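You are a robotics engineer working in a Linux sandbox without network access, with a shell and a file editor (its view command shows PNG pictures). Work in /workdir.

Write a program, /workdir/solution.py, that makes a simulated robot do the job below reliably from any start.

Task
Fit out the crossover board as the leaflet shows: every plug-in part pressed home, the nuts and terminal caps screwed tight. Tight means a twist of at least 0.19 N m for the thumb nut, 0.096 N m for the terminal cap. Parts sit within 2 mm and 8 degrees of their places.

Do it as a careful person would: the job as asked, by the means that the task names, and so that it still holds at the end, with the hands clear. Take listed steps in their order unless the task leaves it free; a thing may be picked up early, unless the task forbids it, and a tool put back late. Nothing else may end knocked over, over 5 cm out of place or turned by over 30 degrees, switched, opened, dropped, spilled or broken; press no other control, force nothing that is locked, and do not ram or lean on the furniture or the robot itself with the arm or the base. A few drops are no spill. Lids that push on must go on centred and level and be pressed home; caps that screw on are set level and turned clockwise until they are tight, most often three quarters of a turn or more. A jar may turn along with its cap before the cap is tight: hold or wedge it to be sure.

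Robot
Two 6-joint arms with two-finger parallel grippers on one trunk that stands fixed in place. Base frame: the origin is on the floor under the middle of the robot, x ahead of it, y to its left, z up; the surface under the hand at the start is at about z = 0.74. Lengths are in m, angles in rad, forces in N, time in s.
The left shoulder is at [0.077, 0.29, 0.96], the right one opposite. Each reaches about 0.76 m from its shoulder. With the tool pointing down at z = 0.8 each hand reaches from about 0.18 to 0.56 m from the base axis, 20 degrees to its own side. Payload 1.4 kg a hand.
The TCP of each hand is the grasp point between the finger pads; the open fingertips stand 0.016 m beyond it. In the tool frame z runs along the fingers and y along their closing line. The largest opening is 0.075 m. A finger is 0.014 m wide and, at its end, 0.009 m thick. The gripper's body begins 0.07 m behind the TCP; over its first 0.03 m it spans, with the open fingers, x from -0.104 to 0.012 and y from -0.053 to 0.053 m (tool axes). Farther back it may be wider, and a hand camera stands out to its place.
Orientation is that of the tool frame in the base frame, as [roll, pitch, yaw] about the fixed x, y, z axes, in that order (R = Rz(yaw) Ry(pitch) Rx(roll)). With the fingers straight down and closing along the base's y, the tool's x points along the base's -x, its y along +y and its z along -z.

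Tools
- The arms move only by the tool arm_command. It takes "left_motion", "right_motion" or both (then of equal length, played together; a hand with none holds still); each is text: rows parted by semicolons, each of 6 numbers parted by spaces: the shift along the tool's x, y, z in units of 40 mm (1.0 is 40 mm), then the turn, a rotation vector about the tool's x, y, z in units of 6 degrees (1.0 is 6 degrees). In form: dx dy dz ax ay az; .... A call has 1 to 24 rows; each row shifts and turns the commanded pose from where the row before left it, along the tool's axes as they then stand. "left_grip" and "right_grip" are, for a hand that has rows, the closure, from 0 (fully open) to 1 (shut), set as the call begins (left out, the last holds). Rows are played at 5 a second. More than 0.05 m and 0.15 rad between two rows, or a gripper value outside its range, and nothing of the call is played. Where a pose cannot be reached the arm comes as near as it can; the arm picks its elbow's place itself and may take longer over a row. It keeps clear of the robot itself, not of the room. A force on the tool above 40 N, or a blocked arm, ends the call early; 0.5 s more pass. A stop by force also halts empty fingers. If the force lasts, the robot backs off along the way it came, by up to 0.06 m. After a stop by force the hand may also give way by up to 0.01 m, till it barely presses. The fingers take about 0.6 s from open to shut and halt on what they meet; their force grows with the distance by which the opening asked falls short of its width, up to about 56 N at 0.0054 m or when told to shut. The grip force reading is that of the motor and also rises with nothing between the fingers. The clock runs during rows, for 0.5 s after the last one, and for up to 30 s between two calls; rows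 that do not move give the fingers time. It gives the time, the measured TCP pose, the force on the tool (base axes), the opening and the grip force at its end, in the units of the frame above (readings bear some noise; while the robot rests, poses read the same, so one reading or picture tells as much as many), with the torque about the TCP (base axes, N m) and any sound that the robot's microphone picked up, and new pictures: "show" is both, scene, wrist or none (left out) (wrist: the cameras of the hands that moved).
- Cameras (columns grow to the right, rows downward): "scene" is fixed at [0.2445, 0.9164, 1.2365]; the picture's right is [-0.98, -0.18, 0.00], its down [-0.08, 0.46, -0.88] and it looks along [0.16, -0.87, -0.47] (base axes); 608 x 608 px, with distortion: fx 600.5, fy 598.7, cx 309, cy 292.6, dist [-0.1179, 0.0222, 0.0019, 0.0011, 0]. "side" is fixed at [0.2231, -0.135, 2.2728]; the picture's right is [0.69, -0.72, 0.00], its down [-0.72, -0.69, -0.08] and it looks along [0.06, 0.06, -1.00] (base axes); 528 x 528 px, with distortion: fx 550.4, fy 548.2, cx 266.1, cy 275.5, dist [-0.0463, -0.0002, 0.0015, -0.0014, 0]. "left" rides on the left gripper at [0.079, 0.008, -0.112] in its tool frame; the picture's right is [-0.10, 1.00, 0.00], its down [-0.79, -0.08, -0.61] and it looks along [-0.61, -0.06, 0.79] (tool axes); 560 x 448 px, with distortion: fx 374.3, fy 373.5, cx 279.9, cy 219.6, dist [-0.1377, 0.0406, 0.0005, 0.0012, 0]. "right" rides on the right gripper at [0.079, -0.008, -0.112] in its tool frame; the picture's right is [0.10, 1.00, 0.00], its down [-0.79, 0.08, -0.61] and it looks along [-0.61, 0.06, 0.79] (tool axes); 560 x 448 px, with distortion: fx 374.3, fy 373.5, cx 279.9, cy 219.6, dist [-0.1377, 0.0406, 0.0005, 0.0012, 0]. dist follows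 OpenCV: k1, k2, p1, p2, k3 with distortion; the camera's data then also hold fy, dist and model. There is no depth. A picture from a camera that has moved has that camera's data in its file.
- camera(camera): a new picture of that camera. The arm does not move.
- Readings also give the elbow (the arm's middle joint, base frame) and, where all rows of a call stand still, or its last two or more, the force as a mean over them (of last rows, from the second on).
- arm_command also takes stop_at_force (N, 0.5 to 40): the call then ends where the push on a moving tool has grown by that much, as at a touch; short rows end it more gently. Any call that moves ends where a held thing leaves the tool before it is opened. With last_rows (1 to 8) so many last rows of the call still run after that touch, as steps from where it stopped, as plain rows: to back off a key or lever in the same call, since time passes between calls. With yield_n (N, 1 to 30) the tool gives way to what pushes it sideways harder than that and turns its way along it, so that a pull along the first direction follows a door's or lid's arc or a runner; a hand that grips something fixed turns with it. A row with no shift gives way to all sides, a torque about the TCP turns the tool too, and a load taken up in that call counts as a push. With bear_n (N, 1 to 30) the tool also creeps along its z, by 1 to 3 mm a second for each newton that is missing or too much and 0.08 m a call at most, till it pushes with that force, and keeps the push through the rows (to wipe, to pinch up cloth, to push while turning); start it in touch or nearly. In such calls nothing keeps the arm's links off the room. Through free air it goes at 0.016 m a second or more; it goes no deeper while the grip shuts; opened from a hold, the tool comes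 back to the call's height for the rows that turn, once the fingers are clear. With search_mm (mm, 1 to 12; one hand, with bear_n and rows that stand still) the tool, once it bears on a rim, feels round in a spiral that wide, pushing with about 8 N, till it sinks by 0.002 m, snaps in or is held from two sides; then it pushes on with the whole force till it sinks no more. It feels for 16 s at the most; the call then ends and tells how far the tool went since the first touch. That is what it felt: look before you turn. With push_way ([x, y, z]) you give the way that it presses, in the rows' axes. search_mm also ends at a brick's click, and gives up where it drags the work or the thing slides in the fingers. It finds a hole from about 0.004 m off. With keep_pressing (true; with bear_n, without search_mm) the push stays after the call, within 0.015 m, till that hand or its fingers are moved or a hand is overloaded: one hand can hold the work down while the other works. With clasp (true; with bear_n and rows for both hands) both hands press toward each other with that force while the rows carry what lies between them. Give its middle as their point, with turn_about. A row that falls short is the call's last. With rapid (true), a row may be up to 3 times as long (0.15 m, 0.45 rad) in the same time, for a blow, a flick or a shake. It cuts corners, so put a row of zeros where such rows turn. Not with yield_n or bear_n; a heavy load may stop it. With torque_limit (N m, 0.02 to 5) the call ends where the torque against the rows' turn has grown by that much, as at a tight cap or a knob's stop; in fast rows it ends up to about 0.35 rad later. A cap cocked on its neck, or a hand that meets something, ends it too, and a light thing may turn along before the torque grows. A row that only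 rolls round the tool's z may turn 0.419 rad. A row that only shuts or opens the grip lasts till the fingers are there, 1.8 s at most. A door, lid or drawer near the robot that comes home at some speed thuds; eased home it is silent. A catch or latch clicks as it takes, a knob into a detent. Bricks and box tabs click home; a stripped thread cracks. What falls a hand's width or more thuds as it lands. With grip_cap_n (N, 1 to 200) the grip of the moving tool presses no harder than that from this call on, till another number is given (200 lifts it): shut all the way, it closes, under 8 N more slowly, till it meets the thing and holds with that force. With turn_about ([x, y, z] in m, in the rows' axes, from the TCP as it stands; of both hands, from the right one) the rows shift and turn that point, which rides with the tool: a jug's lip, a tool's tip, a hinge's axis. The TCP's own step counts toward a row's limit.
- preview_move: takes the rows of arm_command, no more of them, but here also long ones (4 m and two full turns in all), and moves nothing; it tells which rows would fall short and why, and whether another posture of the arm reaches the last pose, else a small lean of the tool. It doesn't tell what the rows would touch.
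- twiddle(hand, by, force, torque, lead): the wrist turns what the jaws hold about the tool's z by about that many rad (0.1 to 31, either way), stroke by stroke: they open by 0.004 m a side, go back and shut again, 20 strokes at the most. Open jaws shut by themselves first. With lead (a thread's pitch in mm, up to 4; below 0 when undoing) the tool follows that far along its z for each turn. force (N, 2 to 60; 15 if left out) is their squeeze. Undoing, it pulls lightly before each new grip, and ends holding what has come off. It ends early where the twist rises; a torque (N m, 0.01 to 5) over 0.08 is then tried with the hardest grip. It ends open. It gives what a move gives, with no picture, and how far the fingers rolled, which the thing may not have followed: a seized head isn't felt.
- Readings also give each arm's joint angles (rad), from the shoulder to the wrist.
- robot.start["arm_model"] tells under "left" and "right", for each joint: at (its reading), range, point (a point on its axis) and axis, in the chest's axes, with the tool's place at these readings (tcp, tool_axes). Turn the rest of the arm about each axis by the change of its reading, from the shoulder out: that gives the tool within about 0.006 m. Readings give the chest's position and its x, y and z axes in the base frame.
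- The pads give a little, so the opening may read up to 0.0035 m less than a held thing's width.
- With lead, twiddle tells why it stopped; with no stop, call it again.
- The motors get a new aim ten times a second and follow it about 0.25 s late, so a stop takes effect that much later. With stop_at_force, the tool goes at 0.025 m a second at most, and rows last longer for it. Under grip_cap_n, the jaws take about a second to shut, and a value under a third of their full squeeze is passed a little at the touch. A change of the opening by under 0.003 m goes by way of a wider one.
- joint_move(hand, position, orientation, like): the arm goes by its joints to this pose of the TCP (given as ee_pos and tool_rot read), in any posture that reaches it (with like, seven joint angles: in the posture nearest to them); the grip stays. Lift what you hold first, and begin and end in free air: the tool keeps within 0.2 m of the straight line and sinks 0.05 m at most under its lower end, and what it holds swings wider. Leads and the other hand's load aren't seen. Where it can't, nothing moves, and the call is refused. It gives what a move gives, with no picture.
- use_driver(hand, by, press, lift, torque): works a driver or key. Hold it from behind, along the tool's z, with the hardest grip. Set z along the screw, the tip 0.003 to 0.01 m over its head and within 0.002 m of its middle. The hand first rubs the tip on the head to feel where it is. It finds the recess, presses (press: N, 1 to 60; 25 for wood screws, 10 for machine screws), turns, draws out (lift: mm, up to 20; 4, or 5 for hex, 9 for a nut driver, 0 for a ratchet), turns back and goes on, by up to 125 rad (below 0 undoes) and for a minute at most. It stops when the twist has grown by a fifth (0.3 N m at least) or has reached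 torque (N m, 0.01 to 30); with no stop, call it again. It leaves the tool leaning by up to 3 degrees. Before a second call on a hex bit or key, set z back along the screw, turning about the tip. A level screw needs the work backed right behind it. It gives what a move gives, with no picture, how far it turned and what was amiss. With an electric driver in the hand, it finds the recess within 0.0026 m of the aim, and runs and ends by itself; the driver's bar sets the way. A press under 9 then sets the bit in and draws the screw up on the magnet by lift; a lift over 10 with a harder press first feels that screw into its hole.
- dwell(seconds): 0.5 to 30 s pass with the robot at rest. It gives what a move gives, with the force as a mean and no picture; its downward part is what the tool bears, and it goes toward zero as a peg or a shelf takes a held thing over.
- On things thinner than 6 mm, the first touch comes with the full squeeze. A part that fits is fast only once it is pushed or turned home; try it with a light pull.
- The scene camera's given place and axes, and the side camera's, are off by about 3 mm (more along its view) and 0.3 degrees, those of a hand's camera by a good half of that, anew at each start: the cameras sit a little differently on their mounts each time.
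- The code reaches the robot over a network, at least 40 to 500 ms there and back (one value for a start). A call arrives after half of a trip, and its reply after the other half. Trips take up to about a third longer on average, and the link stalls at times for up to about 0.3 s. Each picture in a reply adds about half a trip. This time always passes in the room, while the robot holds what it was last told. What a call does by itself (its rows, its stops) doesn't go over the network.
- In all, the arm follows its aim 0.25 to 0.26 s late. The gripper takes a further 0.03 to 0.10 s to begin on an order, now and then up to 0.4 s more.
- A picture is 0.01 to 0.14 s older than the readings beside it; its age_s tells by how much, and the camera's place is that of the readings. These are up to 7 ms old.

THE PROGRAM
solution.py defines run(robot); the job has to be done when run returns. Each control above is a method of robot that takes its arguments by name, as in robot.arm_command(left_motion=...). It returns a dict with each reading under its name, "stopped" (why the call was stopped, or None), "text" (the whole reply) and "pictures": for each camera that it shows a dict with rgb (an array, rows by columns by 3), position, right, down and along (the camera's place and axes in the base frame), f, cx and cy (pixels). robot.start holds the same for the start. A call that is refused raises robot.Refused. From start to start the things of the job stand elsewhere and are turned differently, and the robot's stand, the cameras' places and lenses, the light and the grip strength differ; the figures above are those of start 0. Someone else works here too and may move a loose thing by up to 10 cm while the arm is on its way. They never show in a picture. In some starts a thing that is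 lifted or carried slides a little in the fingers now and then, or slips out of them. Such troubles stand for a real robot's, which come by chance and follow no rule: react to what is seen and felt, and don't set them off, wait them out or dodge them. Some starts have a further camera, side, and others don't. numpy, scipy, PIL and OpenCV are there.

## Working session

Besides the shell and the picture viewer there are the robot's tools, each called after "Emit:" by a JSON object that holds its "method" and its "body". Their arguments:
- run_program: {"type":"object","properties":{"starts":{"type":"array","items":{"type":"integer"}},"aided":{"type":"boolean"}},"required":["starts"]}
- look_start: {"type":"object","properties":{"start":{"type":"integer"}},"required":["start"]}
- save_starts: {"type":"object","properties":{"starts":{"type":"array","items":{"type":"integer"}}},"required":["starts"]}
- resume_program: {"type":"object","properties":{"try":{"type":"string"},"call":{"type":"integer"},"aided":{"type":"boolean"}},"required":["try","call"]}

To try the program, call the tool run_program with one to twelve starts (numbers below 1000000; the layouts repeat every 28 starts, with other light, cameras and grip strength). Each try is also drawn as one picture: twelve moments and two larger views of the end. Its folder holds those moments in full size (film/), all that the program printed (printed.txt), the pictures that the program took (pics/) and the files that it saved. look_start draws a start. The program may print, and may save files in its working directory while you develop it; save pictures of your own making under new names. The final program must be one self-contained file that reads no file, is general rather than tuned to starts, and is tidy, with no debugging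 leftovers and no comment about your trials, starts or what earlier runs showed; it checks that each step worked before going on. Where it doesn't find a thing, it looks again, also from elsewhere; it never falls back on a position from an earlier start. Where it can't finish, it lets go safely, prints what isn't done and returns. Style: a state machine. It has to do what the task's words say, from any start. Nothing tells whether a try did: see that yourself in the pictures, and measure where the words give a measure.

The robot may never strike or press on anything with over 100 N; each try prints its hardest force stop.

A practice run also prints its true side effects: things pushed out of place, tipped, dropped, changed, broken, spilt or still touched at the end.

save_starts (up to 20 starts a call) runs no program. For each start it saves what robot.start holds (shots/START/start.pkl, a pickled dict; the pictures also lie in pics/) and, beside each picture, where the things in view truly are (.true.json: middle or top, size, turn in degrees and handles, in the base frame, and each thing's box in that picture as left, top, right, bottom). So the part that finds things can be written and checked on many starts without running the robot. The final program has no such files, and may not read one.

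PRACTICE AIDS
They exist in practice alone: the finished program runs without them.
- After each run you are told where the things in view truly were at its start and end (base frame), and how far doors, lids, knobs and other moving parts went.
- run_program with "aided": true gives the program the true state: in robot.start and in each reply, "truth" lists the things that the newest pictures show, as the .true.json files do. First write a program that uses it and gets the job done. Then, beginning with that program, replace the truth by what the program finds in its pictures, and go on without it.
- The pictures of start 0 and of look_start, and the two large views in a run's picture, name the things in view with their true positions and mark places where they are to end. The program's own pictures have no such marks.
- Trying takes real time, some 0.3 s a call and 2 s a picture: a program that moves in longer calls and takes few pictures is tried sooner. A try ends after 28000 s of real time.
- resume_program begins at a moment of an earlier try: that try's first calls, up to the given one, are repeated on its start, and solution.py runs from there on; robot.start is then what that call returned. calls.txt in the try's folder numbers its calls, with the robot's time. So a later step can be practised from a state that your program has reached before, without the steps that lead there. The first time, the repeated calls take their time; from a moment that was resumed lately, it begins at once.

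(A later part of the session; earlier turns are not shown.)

```bash
cd /workdir; cat runs/014_start14/log.txt | cut -c1-200 | sed 's/  */ /g' | grep -v '^ \[\]'
```

```text
small coil inspect 0.8000436025730784 [ -29.39 -204.15 -7.04]
pick (np.float64(0.8375904942567184), np.float64(0.6814116323191347)) [ 0.18 0.04 0.86 -0.14 -1.06 0.05]
inhand 0.7521269141488331 [-0.14 -0.09 -0.04 0.03 -1.6 -0.01] trim [-0.06 -0.23 -0.18 0.06 0.01 0.01]
 #28 t59 peck (0, 0) [ 0.12 2.83 27.1 0.28 -0.49 0.1 ] F [ 0.1 -0.1 3.1] T [-0.07 0.01 0.04] lag [ -2. 14. 17. -12. 4. -2.] op 31.8 59.8 
 #29 t62 peck (0, 0) [ 0.05 -0.64 19.36 -0.11 -0.37 0.07] F [-1.3 -0.7 -0.1] T [ 0.02 0.02 -0.01] lag [-1. 1. 8. 3. 3. -1.] op 31.8 60.2 
 #30 t65 down [-0.18 0.68 0.33 -0.16 -0.09 0.04] F [-0.6 -0.7 3.4] T [-0.05 -0.1 0.04] lag [ -0. 9. 14. -13. 7. -1.] op 31.8 59.7 
([0.406, -0.035, 0.765], 127.0, 0, [0.756, 0.774])
thumb nut inspect 0.7564577939179218 [ 44.9 -261.84 -8.77]
pick (np.float64(0.7311913499481403), np.float64(0.8025469423602242)) [-0.2 -0.37 0.08 -2.86 0.94 0.08]
span 200.0 230
inhand 0.7811912301643105 [ 0.15 0.09 0.04 -0.2 0.02 -0. ] trim [-0.71 0.35 -0.22 -0.02 0.02 0.02]
 #45 t92 peck (0, 0) [-0.12 0.54 5.23 0.14 -0.11 -0.23] F [-1. -0. 2.4] T [-0.33 0.07 -0.04] lag [ 0. 12. 4. 2. -3. -4.] op 24.0 59.8 
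 #46 t95 peck (0, 0) [-0.09 0.53 5.23 0.15 -0.1 -0.11] F [-0.2 0.2 2.9] T [-0.04 0.02 0. ] lag [ 1. 12. 4. 2. -3. -0.] op 24.0 60.6 
 #48 t106 stroke 0 [ -0.26 -1.21 4.25 0.07 0.48 159.97] F [-3.2 -1.2 1.6] T [ 0.06 -0.04 -0.02] lag [-0. 2. 9. -0. 6. 3.] op 24.4 12.1 
 ([0.405, -0.035, 0.786], -126.0, 0, [0.779, 0.792])
 #49 t108 pull [ 0.34 -0.64 5.62 -0.07 0.37 160.07] F [-0.7 -0.3 -4.2] T [0.04 0. 0.02] lag [ -1. -18. -10. -1. -11. 1.] op 24.4 12.2 
 #51 t114 back [ 0.53 0.12 3.89 0.16 -0.09 -0.16] F [-0.3 0.1 -0.2] T [ 0.03 -0.01 -0.06] lag [ 0. -10. 7. -3. 1. -6.] op 38.7 0.1 
 #52 t123 stroke 1 [ 0.22 -0.37 3.55 0.14 0.45 159.97] F [ 1.7 1.1 -1.2] T [-0.02 0.02 0.08] lag [-3. -9. 4. 0. -1. 1.] op 25.2 13.6 
 #53 t128 back [ 0.51 0.01 5.16 0.06 -0.47 -0.2 ] F [ 3.6 3. -0.5] T [-0.03 -0.01 -0.01] lag [ 1. -2. -0. 3. 4. -5.] op 38.1 0.1 
 #54 t137 stroke 2 [ 0.26 -0.22 4.89 -0.31 0.2 160.2 ] F [ 0.7 -0.2 -1.1] T [ 0.08 -0.12 0.03] lag [-1. -3. 1. 1. 4. 7.] op 25.4 13.0 
 #55 t142 back [ 2.64 -0.65 3.56 0.11 -0.25 -0.29] F [1.6 0.9 0.2] T [-0.01 0.02 -0.04] lag [ -1. -14. 17. -6. 2. -9.] op 38.0 0.0 
 #56 t150 stroke 3 [ -0.02 -0.38 2.49 -0.23 -0.02 160.31] F [-3. -2.2 0.6] T [ 0.04 -0.03 0.06] lag [ 1. -9. 2. 3. 6. 10.] op 24.6 15.5 
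 #57 t155 back [ 0.94 -0.17 2.77 0.24 -0.23 -0.29] F [0.6 1.6 0. ] T [-0.01 -0.01 -0.03] lag [ 1. -10. 9. -3. 4. -7.] op 37.6 0.0 
 #58 t163 stroke 4 [ 0.62 -0.06 2.87 -0.11 -0.24 159.79] F [ 1.2 0.7 -1. ] T [0.03 0.05 0.08] lag [ -0. -10. 7. -4. 8. 0.] op 25.4 12.9 
 ([0.405, -0.035, 0.784], 155.0, 0, [0.777, 0.79])
 #59 t168 back [ 1.54 -0.88 2.28 -0.07 -0.26 -0.3 ] F [0.9 0.8 0.2] T [ 0.02 0.02 -0.03] lag [ 0. -11. 9. 1. -0. -8.] op 38.3 0.0 
 #60 t176 stroke 5 [ 0.86 0.2 2.17 -0.16 -0.22 160.19] F [ 2.4 0.8 -0.1] T [ 0.09 -0.01 0.08] lag [ -1. -11. 7. -2. 8. 6.] op 25.1 13.9 
 #61 t180 back [ 2.2 -1.69 2.06 0.1 -0.3 -0.3 ] F [-1.8 -1.4 -0.6] T [ 0.02 0.04 -0.04] lag [ 2. -15. 17. -5. 3. -6.] op 38.2 0.0 
 #62 t188 stroke 6 [ 0.47 -0.28 1.17 -0.02 -0.46 159.9 ] F [0.6 0.8 0.5] T [0. 0.02 0.05] lag [ 1. -14. 11. -6. 9. 4.] op 24.4 14.1 
 #63 t192 back [ 0.75 -0.97 1.37 0.08 -0.37 -0.53] F [ 1.2 1.4 -0.4] T [-0.01 -0.01 -0.02] lag [ 2. -9. 6. 2. 3. -10.] op 37.7 0.1 
 #64 t201 stroke 7 [ 0.76 0.22 1.76 -0.06 -0.54 159.96] F [ 0.3 0.1 -0.7] T [ 0.04 -0.05 0.04] lag [ 0. -12. 12. -9. 10. 4.] op 25.3 12.2 
 #65 t206 back [ 3.18 -1.54 0.97 0.12 -0.21 -0.52] F [-1.4 -1.8 -0.3] T [0. 0.01 0. ] lag [ 0. -19. 25. -9. 2. -12.] op 38.2 0.1 
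 #66 t213 stroke 8 [ 0.51 -0.07 0.37 -0.01 -0.48 160.19] F [1.3 2.2 0.2] T [ 0. -0.05 0.03] lag [ 1. -14. 12. -6. 10. 8.] op 24.8 12.9 
 ([0.405, -0.035, 0.782], 83.0, 0, [0.775, 0.788])
 #67 t218 back [ 2.7 -1.74 0.37 0.27 -0.12 -0.39] F [1.2 1.1 0.5] T [-0.01 -0.02 0. ] lag [ 2. -21. 27. -12. 3. -8.] op 37.7 0.1 
 #68 t227 stroke 9 [ 0.82 0.04 0.14 -0.11 -0.7 160.18] F [ 1.2 0.3 -0.2] T [ 0.05 -0.12 0.03] lag [ 1. -15. 13. -8. 13. 9.] op 25.1 12.5 
 #69 t232 back [ 0.85 -0.7 -0.73 0.38 -0.15 -0.28] F [-2.3 -1.3 -0.5] T [ 0.04 -0.02 -0.02] lag [ 3. -15. 14. -6. 5. -5.] op 38.2 0.1 
 #70 t240 stroke 10 [ 0.38 0.09 1.07 -0.14 -0.43 160.47] F [-0.3 0.7 -0.7] T [ 0.07 -0.12 0.05] lag [ 1. -10. 10. -8. 10. 13.] op 24.6 11.6 
 #71 t245 back [ 1.41 -1.88 -0.14 0.35 -0.26 -0.58] F [ 2.1 2. -0.3] T [-0.04 0.04 -0.04] lag [ 5. -15. 19. -9. 6. -9.] op 37.8 0.1 
 #72 t248 stroke 11 [ 0.77 -0.48 0.1 -0.04 0.18 -5. ] F [-1.4 -1.5 0.6] T [ 0.11 -0.05 -0.09] lag [-4. 10. -8. 6. 7. 7.] op 25.5 10.2 stopped in row 7 (right hand): the torque grew by the amo
right joints allow a turn about the tool's z of: [4.014, -0.175] | stopped in row 7 (right hand): the torque grew by the amount asked; the commanded pose is now the measured one
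 #73 t250 hard [ 0.5 -0.65 -0. 0.02 0.17 -4.94] F [0.6 0.1 0.4] T [ 0.06 -0.03 -0.05] lag [ 1. 0. -1. -0. 1. 2.] op 24.6 55.7 
 #74 t251 twist 0.1 [-0.12 -1.02 0.01 0.02 0.17 -4.94] F [-0.2 0.2 0.8] T [ 0.06 -0.05 -0.01] lag [ 0. 1. -2. 1. -0. 12.] op 24.6 55.5 
 ([0.405, -0.035, 0.78], 56.0, 0, [0.774, 0.787]) []
 #75 t253 twist 0.15 [-0.47 -1.62 -0.08 0.04 0.22 -5.05] F [1.8 1.3 1.4] T [-0.05 0.02 -0.04] lag [-0. -1. 2. -1. -0. 15.] op 24.6 55.6 
 ([0.405, -0.035, 0.78], 56.0, 0, [0.774, 0.787]) []
 #76 t254 twist 0.2 [-0.78 -2.01 -0. -0.06 0.13 -5.23] F [3. 2.5 0.4] T [-0.25 0.24 0. ] lag [-2. 2. -3. 4. -1. 18.] op 24.6 55.4 
 ([0.405, -0.035, 0.78], 56.0, 0, [0.774, 0.787]) []
 #77 t256 twist 0.25 [-0.64 -1.77 -0. -0.06 0.12 -5.35] F [ 1.8 1.5 -0.6] T [-0.21 0.17 0.07] lag [-4. 0. 0. 1. -0. 22.] op 24.6 55.5 
 ([0.405, -0.035, 0.78], 56.0, 0, [0.774, 0.787]) []
 #78 t258 twist 0.3 [-0.88 -2.04 0. -0.06 0.12 -5.34] F [2.3 1.9 0.2] T [-0.23 0.19 0.03] lag [-3. 0. -0. 0. -0. 31.] op 24.6 55.6 
 ([0.405, -0.035, 0.78], 56.0, 0, [0.774, 0.787]) []
 #79 t259 twist 0.4 [-1.26 -2.13 -0.2 0.03 0.07 -5.92] F [-1. -0.3 0.3] T [-0.26 0.2 0.1 ] lag [-4. -0. -0. 1. 1. 31.] op 24.6 55.9 
 ([0.405, -0.035, 0.78], 55.0, 0, [0.774, 0.787]) []
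 #80 t261 twist 0.5 [-1.1 -2.22 -0.08 -0.01 0.03 -6.67] F [ 1.6 2.9 -0.2] T [-0.42 0.26 0.05] lag [-7. -1. 2. 1. -1. 37.] op 24.6 55.7 
 ([0.405, -0.035, 0.78], 54.0, 0, [0.774, 0.787]) []
 #81 t263 twist 0.6 [-1.21 -2.15 -0.09 0. -0.16 -8.18] F [1.4 2.7 0.2] T [-0.38 0.18 0.07] lag [-7. 1. -1. 5. 2. 34.] op 24.6 55.5 
 ([0.405, -0.035, 0.78], 53.0, 0, [0.774, 0.787]) []
 #82 t264 twist 0.8 [ -1.36 -2.21 -0.09 -0.03 -0.4 -10.49] F [ 0.4 2.3 -0. ] T [-0.4 0.25 0.09] lag [-10. -0. 1. 7. 1. 40.] op 24.6 55.3 
 ([0.405, -0.035, 0.78], 51.0, 0, [0.774, 0.787]) []
 #83 t266 twist 1.0 [ -2.23 -2.27 0.12 -0.05 -0.66 -14.18] F [-1.2 0.9 0.4] T [-0.28 0.11 0.15] lag [-11. 0. 1. 8. 2. 37.] op 24.6 54.7 
 ([0.405, -0.035, 0.78], 47.0, 0, [0.774, 0.787]) []
 #84 t268 twist 1.3 [ -2.54 -2.25 0.16 0.2 -1.33 -19.22] F [-0.7 1.8 0.1] T [-0.43 0.25 0.18] lag [-13. 0. 1. 14. 10. 45.] op 24.6 55.7 
 ([0.405, -0.035, 0.78], 42.0, 0, [0.774, 0.787]) []
 #85 t269 eased [ -1.71 -2.36 0.13 0.21 -1.44 -19.14] F [0.3 1.1 0.6] T [-0.34 0.28 -0.07] lag [-2. -1. 2. 1. 1. 2.] op 24.6 55.5 
([0.405, -0.035, 0.78], 42.0, 0, [0.774, 0.787])
black terminal cap inspect 0.7912892800550901 [ 163.06 -177.64 -6.89]
pick (np.float64(0.7250776576874927), np.float64(0.8029788556993508)) [-0.13 0.31 0.51 0.13 -0.13 0.11]
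span 200.0 235
inhand 0.8031314131697577 [-0.02 0. 0.06 0.09 0.19 -0. ] trim [-0.51 0.05 -0.05 0.02 -0.02 -0.09]
 #100 t294 peck (5, 0) [ 5.48 -1.83 8.47 0.31 -0.56 0.21] F [0.5 1. 3.3] T [-0.03 0.08 0.01] lag [ 0. 19. 6. 0. -2. 2.] op 19.8 60.1 
 #101 t297 peck (0, 4) [ 3.74 0.15 8.18 0.2 -0.73 0.06] F [0.7 0.3 4.4] T [-0.01 0.02 0.02] lag [ 5. 19. 4. 5. -4. 7.] op 19.8 60.4 
 #102 t301 peck (-3, 0) [-1.67 1.09 7.13 0.08 -0.77 -0.06] F [0.9 0.8 1.1] T [-0.04 0. -0.01] lag [ 3. 16. 2. 11. -6. 4.] op 19.8 60.2 
 #103 t304 peck (0, -2) [-1.28 0.93 5.48 0.4 -0.78 0.31] F [0.7 0.7 0.4] T [0. 0.03 0.03] lag [ 1. 15. -3. 17. 0. 5.] op 19.8 60.0 
 #104 t307 peck (0, 0) [-1.15 1.14 5. 0.42 -0.43 0.27] F [-0.2 -0.6 0.8] T [-0.02 0. 0. ] lag [ 2. 13. -1. 11. -0. 7.] op 19.8 60.1 
 #106 t318 stroke 0 [ -0.03 -0.87 1.85 0.09 0.26 160.39] F [ 0.3 1.3 -2.3] T [ 0.13 -0.14 0.03] lag [-0. -8. 10. 2. 1. 14.] op 20.5 12.9 
 #107 t320 pull [ 0.19 -0.39 2.3 0.11 0.03 160.43] F [-2. -0.6 -5.1] T [ 0.07 -0.06 -0.03] lag [ -0. -16. -8. 2. -14. 1.] op 20.4 12.7 
 #109 t326 back [ 1.58 -0.41 5.85 -0.23 -0.29 0.06] F [-0.9 -0.5 1.2] T [-0.02 0.07 -0.02] lag [-2. -5. 7. -3. 0. -3.] op 34.2 0.0 
 #110 t334 stroke 1 [ 0.18 0.94 5.21 -0.26 -0.46 160.25] F [-0.2 0.8 0.2] T [ 0.11 -0.01 0.01] lag [-0. -4. 3. -2. 2. 8.] op 20.1 10.7 
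 #111 t339 back [ 0.73 0.58 4.51 0.04 -0.46 -0.07] F [ 0.9 -0.2 0.1] T [ 0.02 0.04 -0.02] lag [-2. -2. -1. 5. 5. -6.] op 34.4 0.0 
 #112 t348 stroke 2 [ 0.2 -0.39 4.5 -0.31 0.24 160.37] F [ 2.1 0.6 -0.6] T [-0.07 0.13 0.02] lag [-1. -4. 3. -0. -7. 9.] op 20.0 12.0 
 #113 t353 back [ 1.37 -0.06 4.43 -0.09 -0.38 -0.06] F [ 1.9 0.8 -0.8] T [-0.01 0.05 -0.02] lag [-1. -5. 4. 1. 2. -5.] op 34.1 0.0 
 #114 t363 stroke 3 [ 0.13 0.26 4.65 -0.41 -0.17 160.65] F [1.2 0.8 0.1] T [0.01 0. 0.03] lag [-0. -3. 3. -1. -1. 15.] op 20.5 13.0 
 #115 t368 back [ 0.87 0.45 4.71 0.04 -0.46 -0.07] F [ 1.4 0.6 -0.6] T [-0.03 0.04 0.02] lag [-2. -0. 1. 1. 5. -6.] op 33.2 0.0 
 #116 t376 stroke 4 [ 0.28 0.09 3.62 -0.34 0.4 160.26] F [ 2.2 -0.2 0.4] T [-0.07 0.12 0.04] lag [-3. -3. 2. 1. -9. 5.] op 20.0 13.8 
 #117 t381 back [ 1.16 0.43 3.72 -0.08 -0.42 0.11] F [ 0.9 1.1 -0.5] T [-0.03 0.01 0.03] lag [-3. -2. 2. 2. 0. -4.] op 34.1 0.0 
 #118 t386 stroke 5 [ 0.17 0.24 3.03 -0.11 0.04 -73.93] F [0.8 1.7 1.9] T [-0.02 -0.07 -0.15] lag [ -4. -10. 8. -6. -7. 7.] op 20.3 13.5 stopped in row 11 (right hand): the torque grew 
right joints allow a turn about the tool's z of: [2.793, -1.396] | stopped in row 11 (right hand): the torque grew by the amount asked; the commanded pose is now the measured one
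 #119 t388 hard [ 0.16 0.78 2.93 -0.08 0.16 -73.76] F [-0.1 0.6 0.5] T [ 0.07 -0.06 -0.03] lag [-1. -1. 1. -1. 2. 2.] op 19.6 59.3 
 #120 t390 twist 0.1 [ -0.06 0.15 2.93 -0.08 0.16 -73.87] F [-0.6 -0. 0.3] T [ 0.05 -0.09 0.04] lag [ 1. 0. -0. 0. -0. 10.] op 19.6 59.9 
 #121 t391 twist 0.15 [ -0.06 0.16 2.94 -0.08 0.17 -73.64] F [-0. 0.4 0.4] T [ 0.03 -0.1 0.12] lag [-2. 0. -0. 0. -0. 19.] op 19.6 59.5 
 #122 t393 twist 0.2 [ -0.13 -0.06 2.94 -0.08 0.16 -73.76] F [0.2 0.3 0.6] T [-0.02 -0.06 0.1 ] lag [-2. 0. -0. 0. -0. 19.] op 19.6 59.3 
 #123 t394 twist 0.25 [ -0.06 0.01 2.93 -0.08 0.16 -73.87] F [1.1 1.1 0.1] T [-0.02 -0.03 0.08] lag [-3. -0. 1. 0. -0. 23.] op 19.6 59.5 
 #124 t396 twist 0.3 [ -0.13 -0.06 2.94 -0.08 0.16 -73.87] F [0.6 0.6 0.1] T [-0.06 -0.03 0.13] lag [-4. 0. -0. 0. -0. 30.] op 19.6 59.0 
 #125 t398 twist 0.4 [ -0.12 -0.24 2.84 -0.12 0.02 -74.28] F [0.8 0.4 0.2] T [-0.05 -0.01 0.15] lag [-5. 0. -1. 3. -2. 33.] op 19.6 59.7 
 #126 t399 twist 0.5 [ -0.12 -0.23 2.92 -0.15 -0.15 -75.37] F [0.7 0.6 0.2] T [-0.01 0.07 0.18] lag [-5. 0. 0. 2. -2. 32.] op 19.6 59.8 
 #127 t401 twist 0.6 [ -0.12 -0.23 2.69 -0.15 -0.28 -76.75] F [1.9 2.1 0.5] T [-0.01 0.05 0.13] lag [-6. -1. 1. 2. -1. 38.] op 19.6 59.1 
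 #128 t402 twist 0.8 [ -0.34 -0.14 2.71 0.14 -0.46 -79.27] F [0.6 0.5 1. ] T [-0.01 0.08 0.17] lag [-5. 2. -1. 5. 2. 41.] op 19.6 59.8 
 #129 t404 twist 1.0 [ -0.43 -0.09 2.7 0.37 -0.71 -83.16] F [0.9 0.1 0.9] T [0.05 0.13 0.19] lag [-6. 0. 1. 5. 1. 39.] op 19.6 59.3 
 #130 t406 twist 1.3 [ -0.52 -0.32 2.7 0.63 -1.03 -86.55] F [1. 0.8 0.4] T [0.01 0.15 0.58] lag [-10. 2. -2. 8. 2. 78.] op 19.7 59.9 
 #131 t407 eased [ -0.27 -0.33 2.61 0.71 -1.12 -86.32] F [-0.4 0.3 1.2] T [-0.04 -0.02 -0.05] lag [-2. 1. -2. 3. 0. 5.] op 19.7 59.5 
None
```

```bash
cd /workdir; ls; wc -l src/*.py dev/*.py; ls runs | tail -20
```

```text
dev
pics
runs
shots
solution.py
src
start0
   135 src/a_geom.py
   128 src/b_model.py
   272 src/c_view.py
    98 src/d_calib.py
    86 src/e_hand.py
   204 src/f_fit.py
    70 src/g_space.py
   210 src/h_rig.py
   179 src/i_move.py
   207 src/j_grasp.py
    83 src/k_see.py
    63 src/l_work.py
    22 dev/aid.py
    86 dev/ba1.py
    30 dev/base0.py
    79 dev/base1.py
    23 dev/build.py
    19 dev/cam.py
     8 dev/data.py
    64 dev/exp1.py
    34 dev/exp2.py
    33 dev/exp3.py
    29 dev/exp4.py
    58 dev/exp5.py
    39 dev/exp6.py
    38 dev/exp7.py
    62 dev/exp8.py
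    60 dev/exp9.py
     9 dev/fake.py
    47 dev/harness.py
    48 dev/kcal.py
    40 dev/kcal2.py
    39 dev/kcal3.py
    17 dev/kin0.py
    26 dev/lag.py
    38 dev/meas.py
    21 dev/meas2.py
    19 dev/mont.py
    17 dev/mos.py
    17 dev/rec.py
    33 dev/replay.py
    27 dev/seq.py
    15 dev/sheet.py
    13 dev/stats.py
    17 dev/t1.py
    16 dev/t10.py
    12 dev/t11.py
    20 dev/t12.py
     9 dev/t13.py
     7 dev/t14.py
    17 dev/t15.py
    25 dev/t16.py
     9 dev/t17.py
     7 dev/t18.py
    18 dev/t19.py
    34 dev/t2.py
    17 dev/t20.py
     7 dev/t21.py
     9 dev/t22.py
    16 dev/t23.py
    17 dev/t24.py
    17 dev/t3.py
     2 dev/t4.py
    20 dev/t5.py
    13 dev/t6.py
    46 dev/t7.py
    15 dev/t8.py
    22 dev/t9.py
    22 dev/t_track.py
    22 dev/vdata.py
  3281 total
002_start1
004_start0
005_start0
005_start1
005_start3
005_start9
006_start0
007_start0
007_start2
007_start7
008_start0
009_start0
009_start7
010_start25
011_start0
012_start14
013_start14
014_start14
```

```bash
cd /workdir; cat src/a_geom.py src/b_model.py
```

```text
import numpy as np
import cv2
from scipy.spatial.transform import Rotation

DEG = np.pi / 180
EX, EY, EZ = np.eye(3)


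# ---------------------------------------------------------------- geometry
# Lengths are in mm. Poses are 4 x 4 matrices and may be stacked.

def turn(axis, angle):
    """Rotation about the x (0), y (1) or z (2) axis."""
    angle = np.asarray(angle, float)
    i, j = (axis + 1) % 3, (axis + 2) % 3
    T = np.zeros(angle.shape + (4, 4))
    T[..., axis, axis] = T[..., 3, 3] = 1
    T[..., i, i] = T[..., j, j] = np.cos(angle)
    T[..., j, i] = np.sin(angle)
    T[..., i, j] = -T[..., j, i]
    return T


def shift(v):
    v = np.asarray(v, float)
    T = np.zeros(v.shape[:-1] + (4, 4)) + np.eye(4)
    T[..., :3, 3] = v
    return T


def twist(v):
    """Pose from a shift (first three) and a rotation vector (last three)."""
    v = np.asarray(v, float)
    T = shift(v[..., :3])
    T[..., :3, :3] = Rotation.from_rotvec(v[..., 3:].reshape(-1, 3)).as_matrix().reshape(v.shape[:-1] + (3, 3))
    return T


def untwist(T):
    turns = Rotation.from_matrix(T[..., :3, :3].reshape(-1, 3, 3)).as_rotvec()
    return np.concatenate([T[..., :3, 3], turns.reshape(T.shape[:-2] + (3,))], -1)


def inv(T):
    out = np.zeros_like(T)
    out[..., :3, :3] = np.swapaxes(T[..., :3, :3], -1, -2)
    out[..., :3, 3] = -np.einsum('...ji,...j->...i', T[..., :3, :3], T[..., :3, 3])
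    out[..., 3, 3] = 1
    return out


def apply(T, points):
    return points @ np.swapaxes(T[..., :3, :3], -1, -2) + (T[..., None, :3, 3] if T.ndim > 2 else T[:3, 3])


def frame(x, z, origin):
    """Pose with the given z axis, and its x axis as near to x as can be."""
    z = unit(z)
    y = unit(np.cross(z, x))
    T = shift(origin)
    T[:3, :3] = np.stack([np.cross(y, z), y, z], -1)
    return T


def unit(v):
    v = np.asarray(v, float)
    return v / (norm(v)[..., None] + 1e-12)


def norm(v):
    return np.sqrt(np.sum(np.square(v), -1))


def wrap(angle, period=2 * np.pi):
    return (angle + period / 2) % period - period / 2


def downward(point, yaw=0.0, tilt=0.0):
    """Tool pose that points down, tilted by tilt towards the heading yaw."""
    return shift(point) @ turn(2, yaw) @ turn(1, np.pi - np.asarray(tilt))


# -------------------------------------------------------------- kinematics
# Joint angles: base, shoulder, elbow, wrist pitch, wrist yaw, roll; alike for both arms.

SHOULDER, UPPER_ARM, FOREARM, FOREARM_BEND, WRIST = 20.0, 264.0, 252.2, 0.2402, 74.0
HAND = np.array([44.0, 0.0, 166.3])
JOINT_LOW = np.array([-2.5, -1.53, 0.36, -1.53, -1.53, -2.05])
JOINT_HIGH = np.array([2.5, 2.05, 3.05, 1.53, 1.53, 2.05])


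def arm_points(q):
    """Shoulder, elbow, wrist pitch joint and wrist centre, from the arm's base."""
    pitch = np.stack([q[..., 1], q[..., 1] + q[..., 2] - FOREARM_BEND, q[..., 1:4].sum(-1)], -1)
    links = np.array([UPPER_ARM, FOREARM, WRIST])
    zero = np.zeros(q.shape[:-1] + (1,))
    out = SHOULDER + np.concatenate([zero, np.cumsum(links * np.sin(pitch), -1)], -1)
    up = np.concatenate([zero, np.cumsum(links * np.cos(pitch), -1)], -1)
    return np.stack([out * np.cos(q[..., :1]), out * np.sin(q[..., :1]), up], -1)


def forward(q):
    T = turn(2, q[..., 0]) @ turn(1, q[..., 1:4].sum(-1)) @ turn(0, q[..., 4]) @ turn(2, q[..., 5])
    T[..., :3, 3] = arm_points(q)[..., 3, :] + T[..., :3, :3] @ HAND
    return T


def inverse(T):
    """Joint angles for a tool pose; beyond reach the elbow's angle falls below its range."""
    centre = T[..., :3, 3] - T[..., :3, :3] @ HAND
    heading = np.arctan2(centre[..., 1], centre[..., 0])
    M = turn(2, -heading) @ T
    pitch = np.arctan2(M[..., 0, 2], M[..., 2, 2]) % (2 * np.pi)
    out = np.hypot(centre[..., 0], centre[..., 1]) - SHOULDER - WRIST * np.sin(pitch)
    up = centre[..., 2] - WRIST * np.cos(pitch)
    cosine = (out ** 2 + up ** 2 - UPPER_ARM ** 2 - FOREARM ** 2) / (2 * UPPER_ARM * FOREARM)
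    bend = np.arccos(np.clip(cosine, -1, 1))
    shoulder = np.arctan2(out, up) - np.arctan2(FOREARM * np.sin(bend), UPPER_ARM + FOREARM * np.cos(bend))
    elbow = bend + FOREARM_BEND
    return np.stack([heading, shoulder, elbow - np.maximum(cosine - 1, 0), pitch - shoulder - elbow,
                     -np.arcsin(np.clip(M[..., 1, 2], -1, 1)), np.arctan2(M[..., 1, 0], M[..., 1, 1])], -1)


def joint_room(q):
    """Distance of the nearest joint from the end of its range."""
    return np.minimum(q - JOINT_LOW, JOINT_HIGH - q).min(-1)


def weight_torques(q):
    """Rough torques (N m) of the arm's own weight."""
    pitch = q[..., 1:4].sum(-1)
    wrist = (0.82 + 0.47 * np.cos(q[..., 4])) * np.sin(pitch)
    elbow = wrist + 4.6 * np.sin(q[..., 1] + q[..., 2] - FOREARM_BEND)
    shoulder = elbow + 7.8 * np.sin(q[..., 1])
    return np.stack([0 * wrist, shoulder, elbow, wrist, 0.47 * np.sin(q[..., 4]) * np.cos(pitch), 0 * wrist], -1)
from a_geom import *
from dataclasses import dataclass


# ------------------------------------------------------------------ the kit
# Board frame: origin in the middle of the printed face, x towards the coils, y towards the rails.

TABLE = -16.0
TABLE_FRONT = -150.0
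SOCKET_TOP = 9.0
PIN_LENGTH = 8.0


@dataclass(frozen=True)
class Kind:
    """A sort of part. Its frame lies in the middle of the body: z up when fitted, y along the pins' row."""
    name: str
    size: tuple
    colour: str
    pitch: float = 0.0
    round: bool = False
    torque: float = 0.0
    hub: float = 0.0

    @property
    def half(self):
        return np.array(self.size) / 2

    @property
    def bevel(self):
        return 0.9 if self.pitch or self.torque else 0.3

    @property
    def flank(self):
        """From which height to which the part has its full width."""
        return self.hub - self.half[2], self.half[2]


LARGE_COIL = Kind('large coil', (56, 56, 26), 'black', round=True)
MEDIUM_COIL = Kind('medium coil', (44, 44, 22), 'white', round=True)
SMALL_COIL = Kind('small coil', (34, 34, 18), 'green', round=True)
NUT = Kind('thumb nut', (26, 26, 13), 'brass', round=True, torque=0.19, hub=4)
RED_CAP = Kind('red terminal cap', (21, 21, 19), 'red', round=True, torque=0.096)
BLACK_CAP = Kind('black terminal cap', (21, 21, 19), 'black', round=True, torque=0.096)
FILM = Kind('film capacitor', (16, 31, 25), 'red', 22.5)
BOX = Kind('box capacitor', (13, 26, 20), 'yellow', 15)
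CAN = Kind('can capacitor', (22, 22, 32), 'blue', 10, round=True)
LINK = Kind('link plug', (12, 16, 22), 'purple', 8)
CEMENT = Kind('cement resistor', (12, 26, 26), 'white', 18)
POWER = Kind('power resistor', (12, 20, 30), 'green', 12.5)
FUSE = Kind('tweeter fuse', (10, 29, 20), 'orange', 20)
LOAD = Kind('load plug', (18, 36, 22), 'grey', 26)


@dataclass(frozen=True)
class Place:
    """Where a part belongs: on a seat at (x, y, z), with the top of its stud or socket at mouth."""
    kind: Kind
    x: float
    y: float
    z: float = SOCKET_TOP
    mouth: float = SOCKET_TOP

    @property
    def pose(self):
        return shift([self.x, self.y, self.z + self.kind.half[2]])


LEAFLET_STEPS = [
    [Place(LARGE_COIL, 55, 105, 0, 36), Place(MEDIUM_COIL, 55, 20, 0, 32), Place(SMALL_COIL, 55, -55, 0, 28)],
    [Place(NUT, 55, 105, 26, 36), Place(NUT, 55, 20, 22, 32), Place(NUT, 55, -55, 18, 28),
     Place(RED_CAP, 62, -124, 12, 22), Place(BLACK_CAP, 4, -124, 12, 22)],
    [Place(FILM, -10, 115), Place(FILM, -10, 15)],
    [Place(BOX, -10, 65), Place(CAN, -10, -35), Place(LINK, -10, -78)],
    [Place(CEMENT, -62, 115), Place(POWER, -62, 65), Place(CEMENT, -62, 15)],
    [Place(FUSE, -62, -40), Place(LOAD, -62, -105)],
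]
PLACES = [place for step in LEAFLET_STEPS for place in step]
SOCKETS = [place for place in PLACES if place.kind.pitch]
RAIL_X, RAIL_Y, RAIL_WIDTH = (40.0, -50.0), (185.0, 435.0), 32.0


class Solid:
    """A box, or a cylinder about its z axis."""

    def __init__(self, pose, half, round=False):
        self.pose, self.half, self.round = pose, np.array(half, float), round
        self.centre, self.extent = pose[:3, 3], np.abs(pose[:3, :3]) @ self.half

    def distance(self, points):
        p = np.abs((points - self.pose[:3, 3]) @ self.pose[:3, :3])
        if self.round:
            d = np.stack([np.hypot(p[..., 0], p[..., 1]) - self.half[0], p[..., 2] - self.half[2]], -1)
        else:
            d = p - self.half
        return norm(np.maximum(d, 0)) + np.minimum(d.max(-1), 0)

    def hides(self, eye, points, margin=0.0):
        """Whether the lines of sight from the eye to the points pass through the solid."""
        start = (eye - self.pose[:3, 3]) @ self.pose[:3, :3]
        way = (points - eye) @ self.pose[:3, :3] + 1e-9
        half = self.half + margin
        a, b = (-half - start) / way, (half - start) / way
        near, far = np.minimum(a, b).max(-1), np.maximum(a, b).min(-1)
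        if self.round:
            square = np.sum(way[..., :2] ** 2, -1)
            middle = -(way[..., :2] @ start[:2]) / square
            spread = middle ** 2 - (start[:2] @ start[:2] - half[0] ** 2) / square
            root = np.sqrt(np.maximum(spread, 0))
            near, far = np.maximum(near, middle - root), np.minimum(far, middle + root)
        return (near < far) & (near < 1) & (far > 0)


def block(x, y, z, round=False):
    low, high = np.transpose([x, y, z]).astype(float)
    return Solid(shift((low + high) / 2), (high - low) / 2, round)


def post(x, y, radius, top):
    return block((x - radius, x + radius), (y - radius, y + radius), (0, top), True)


BOARD = [block((-103, 103), (-158, 158), (TABLE, -4)), block((-95, 95), (-150, 150), (TABLE, 0))]
RAILS = [block((x - RAIL_WIDTH / 2, x + RAIL_WIDTH / 2), RAIL_Y, (TABLE, 0)) for x in RAIL_X]
FITTINGS = ([block((s.x - 5, s.x + 5), (s.y - s.kind.pitch / 2 - 4, s.y + s.kind.pitch / 2 + 4), (0, SOCKET_TOP))
             for s in SOCKETS]
            + [post(p.x, p.y, 2.5, p.mouth) for p in PLACES if p.kind.torque]
            + [post(p.x, p.y, 11, p.z) for p in PLACES if p.kind in (RED_CAP, BLACK_CAP)])
```

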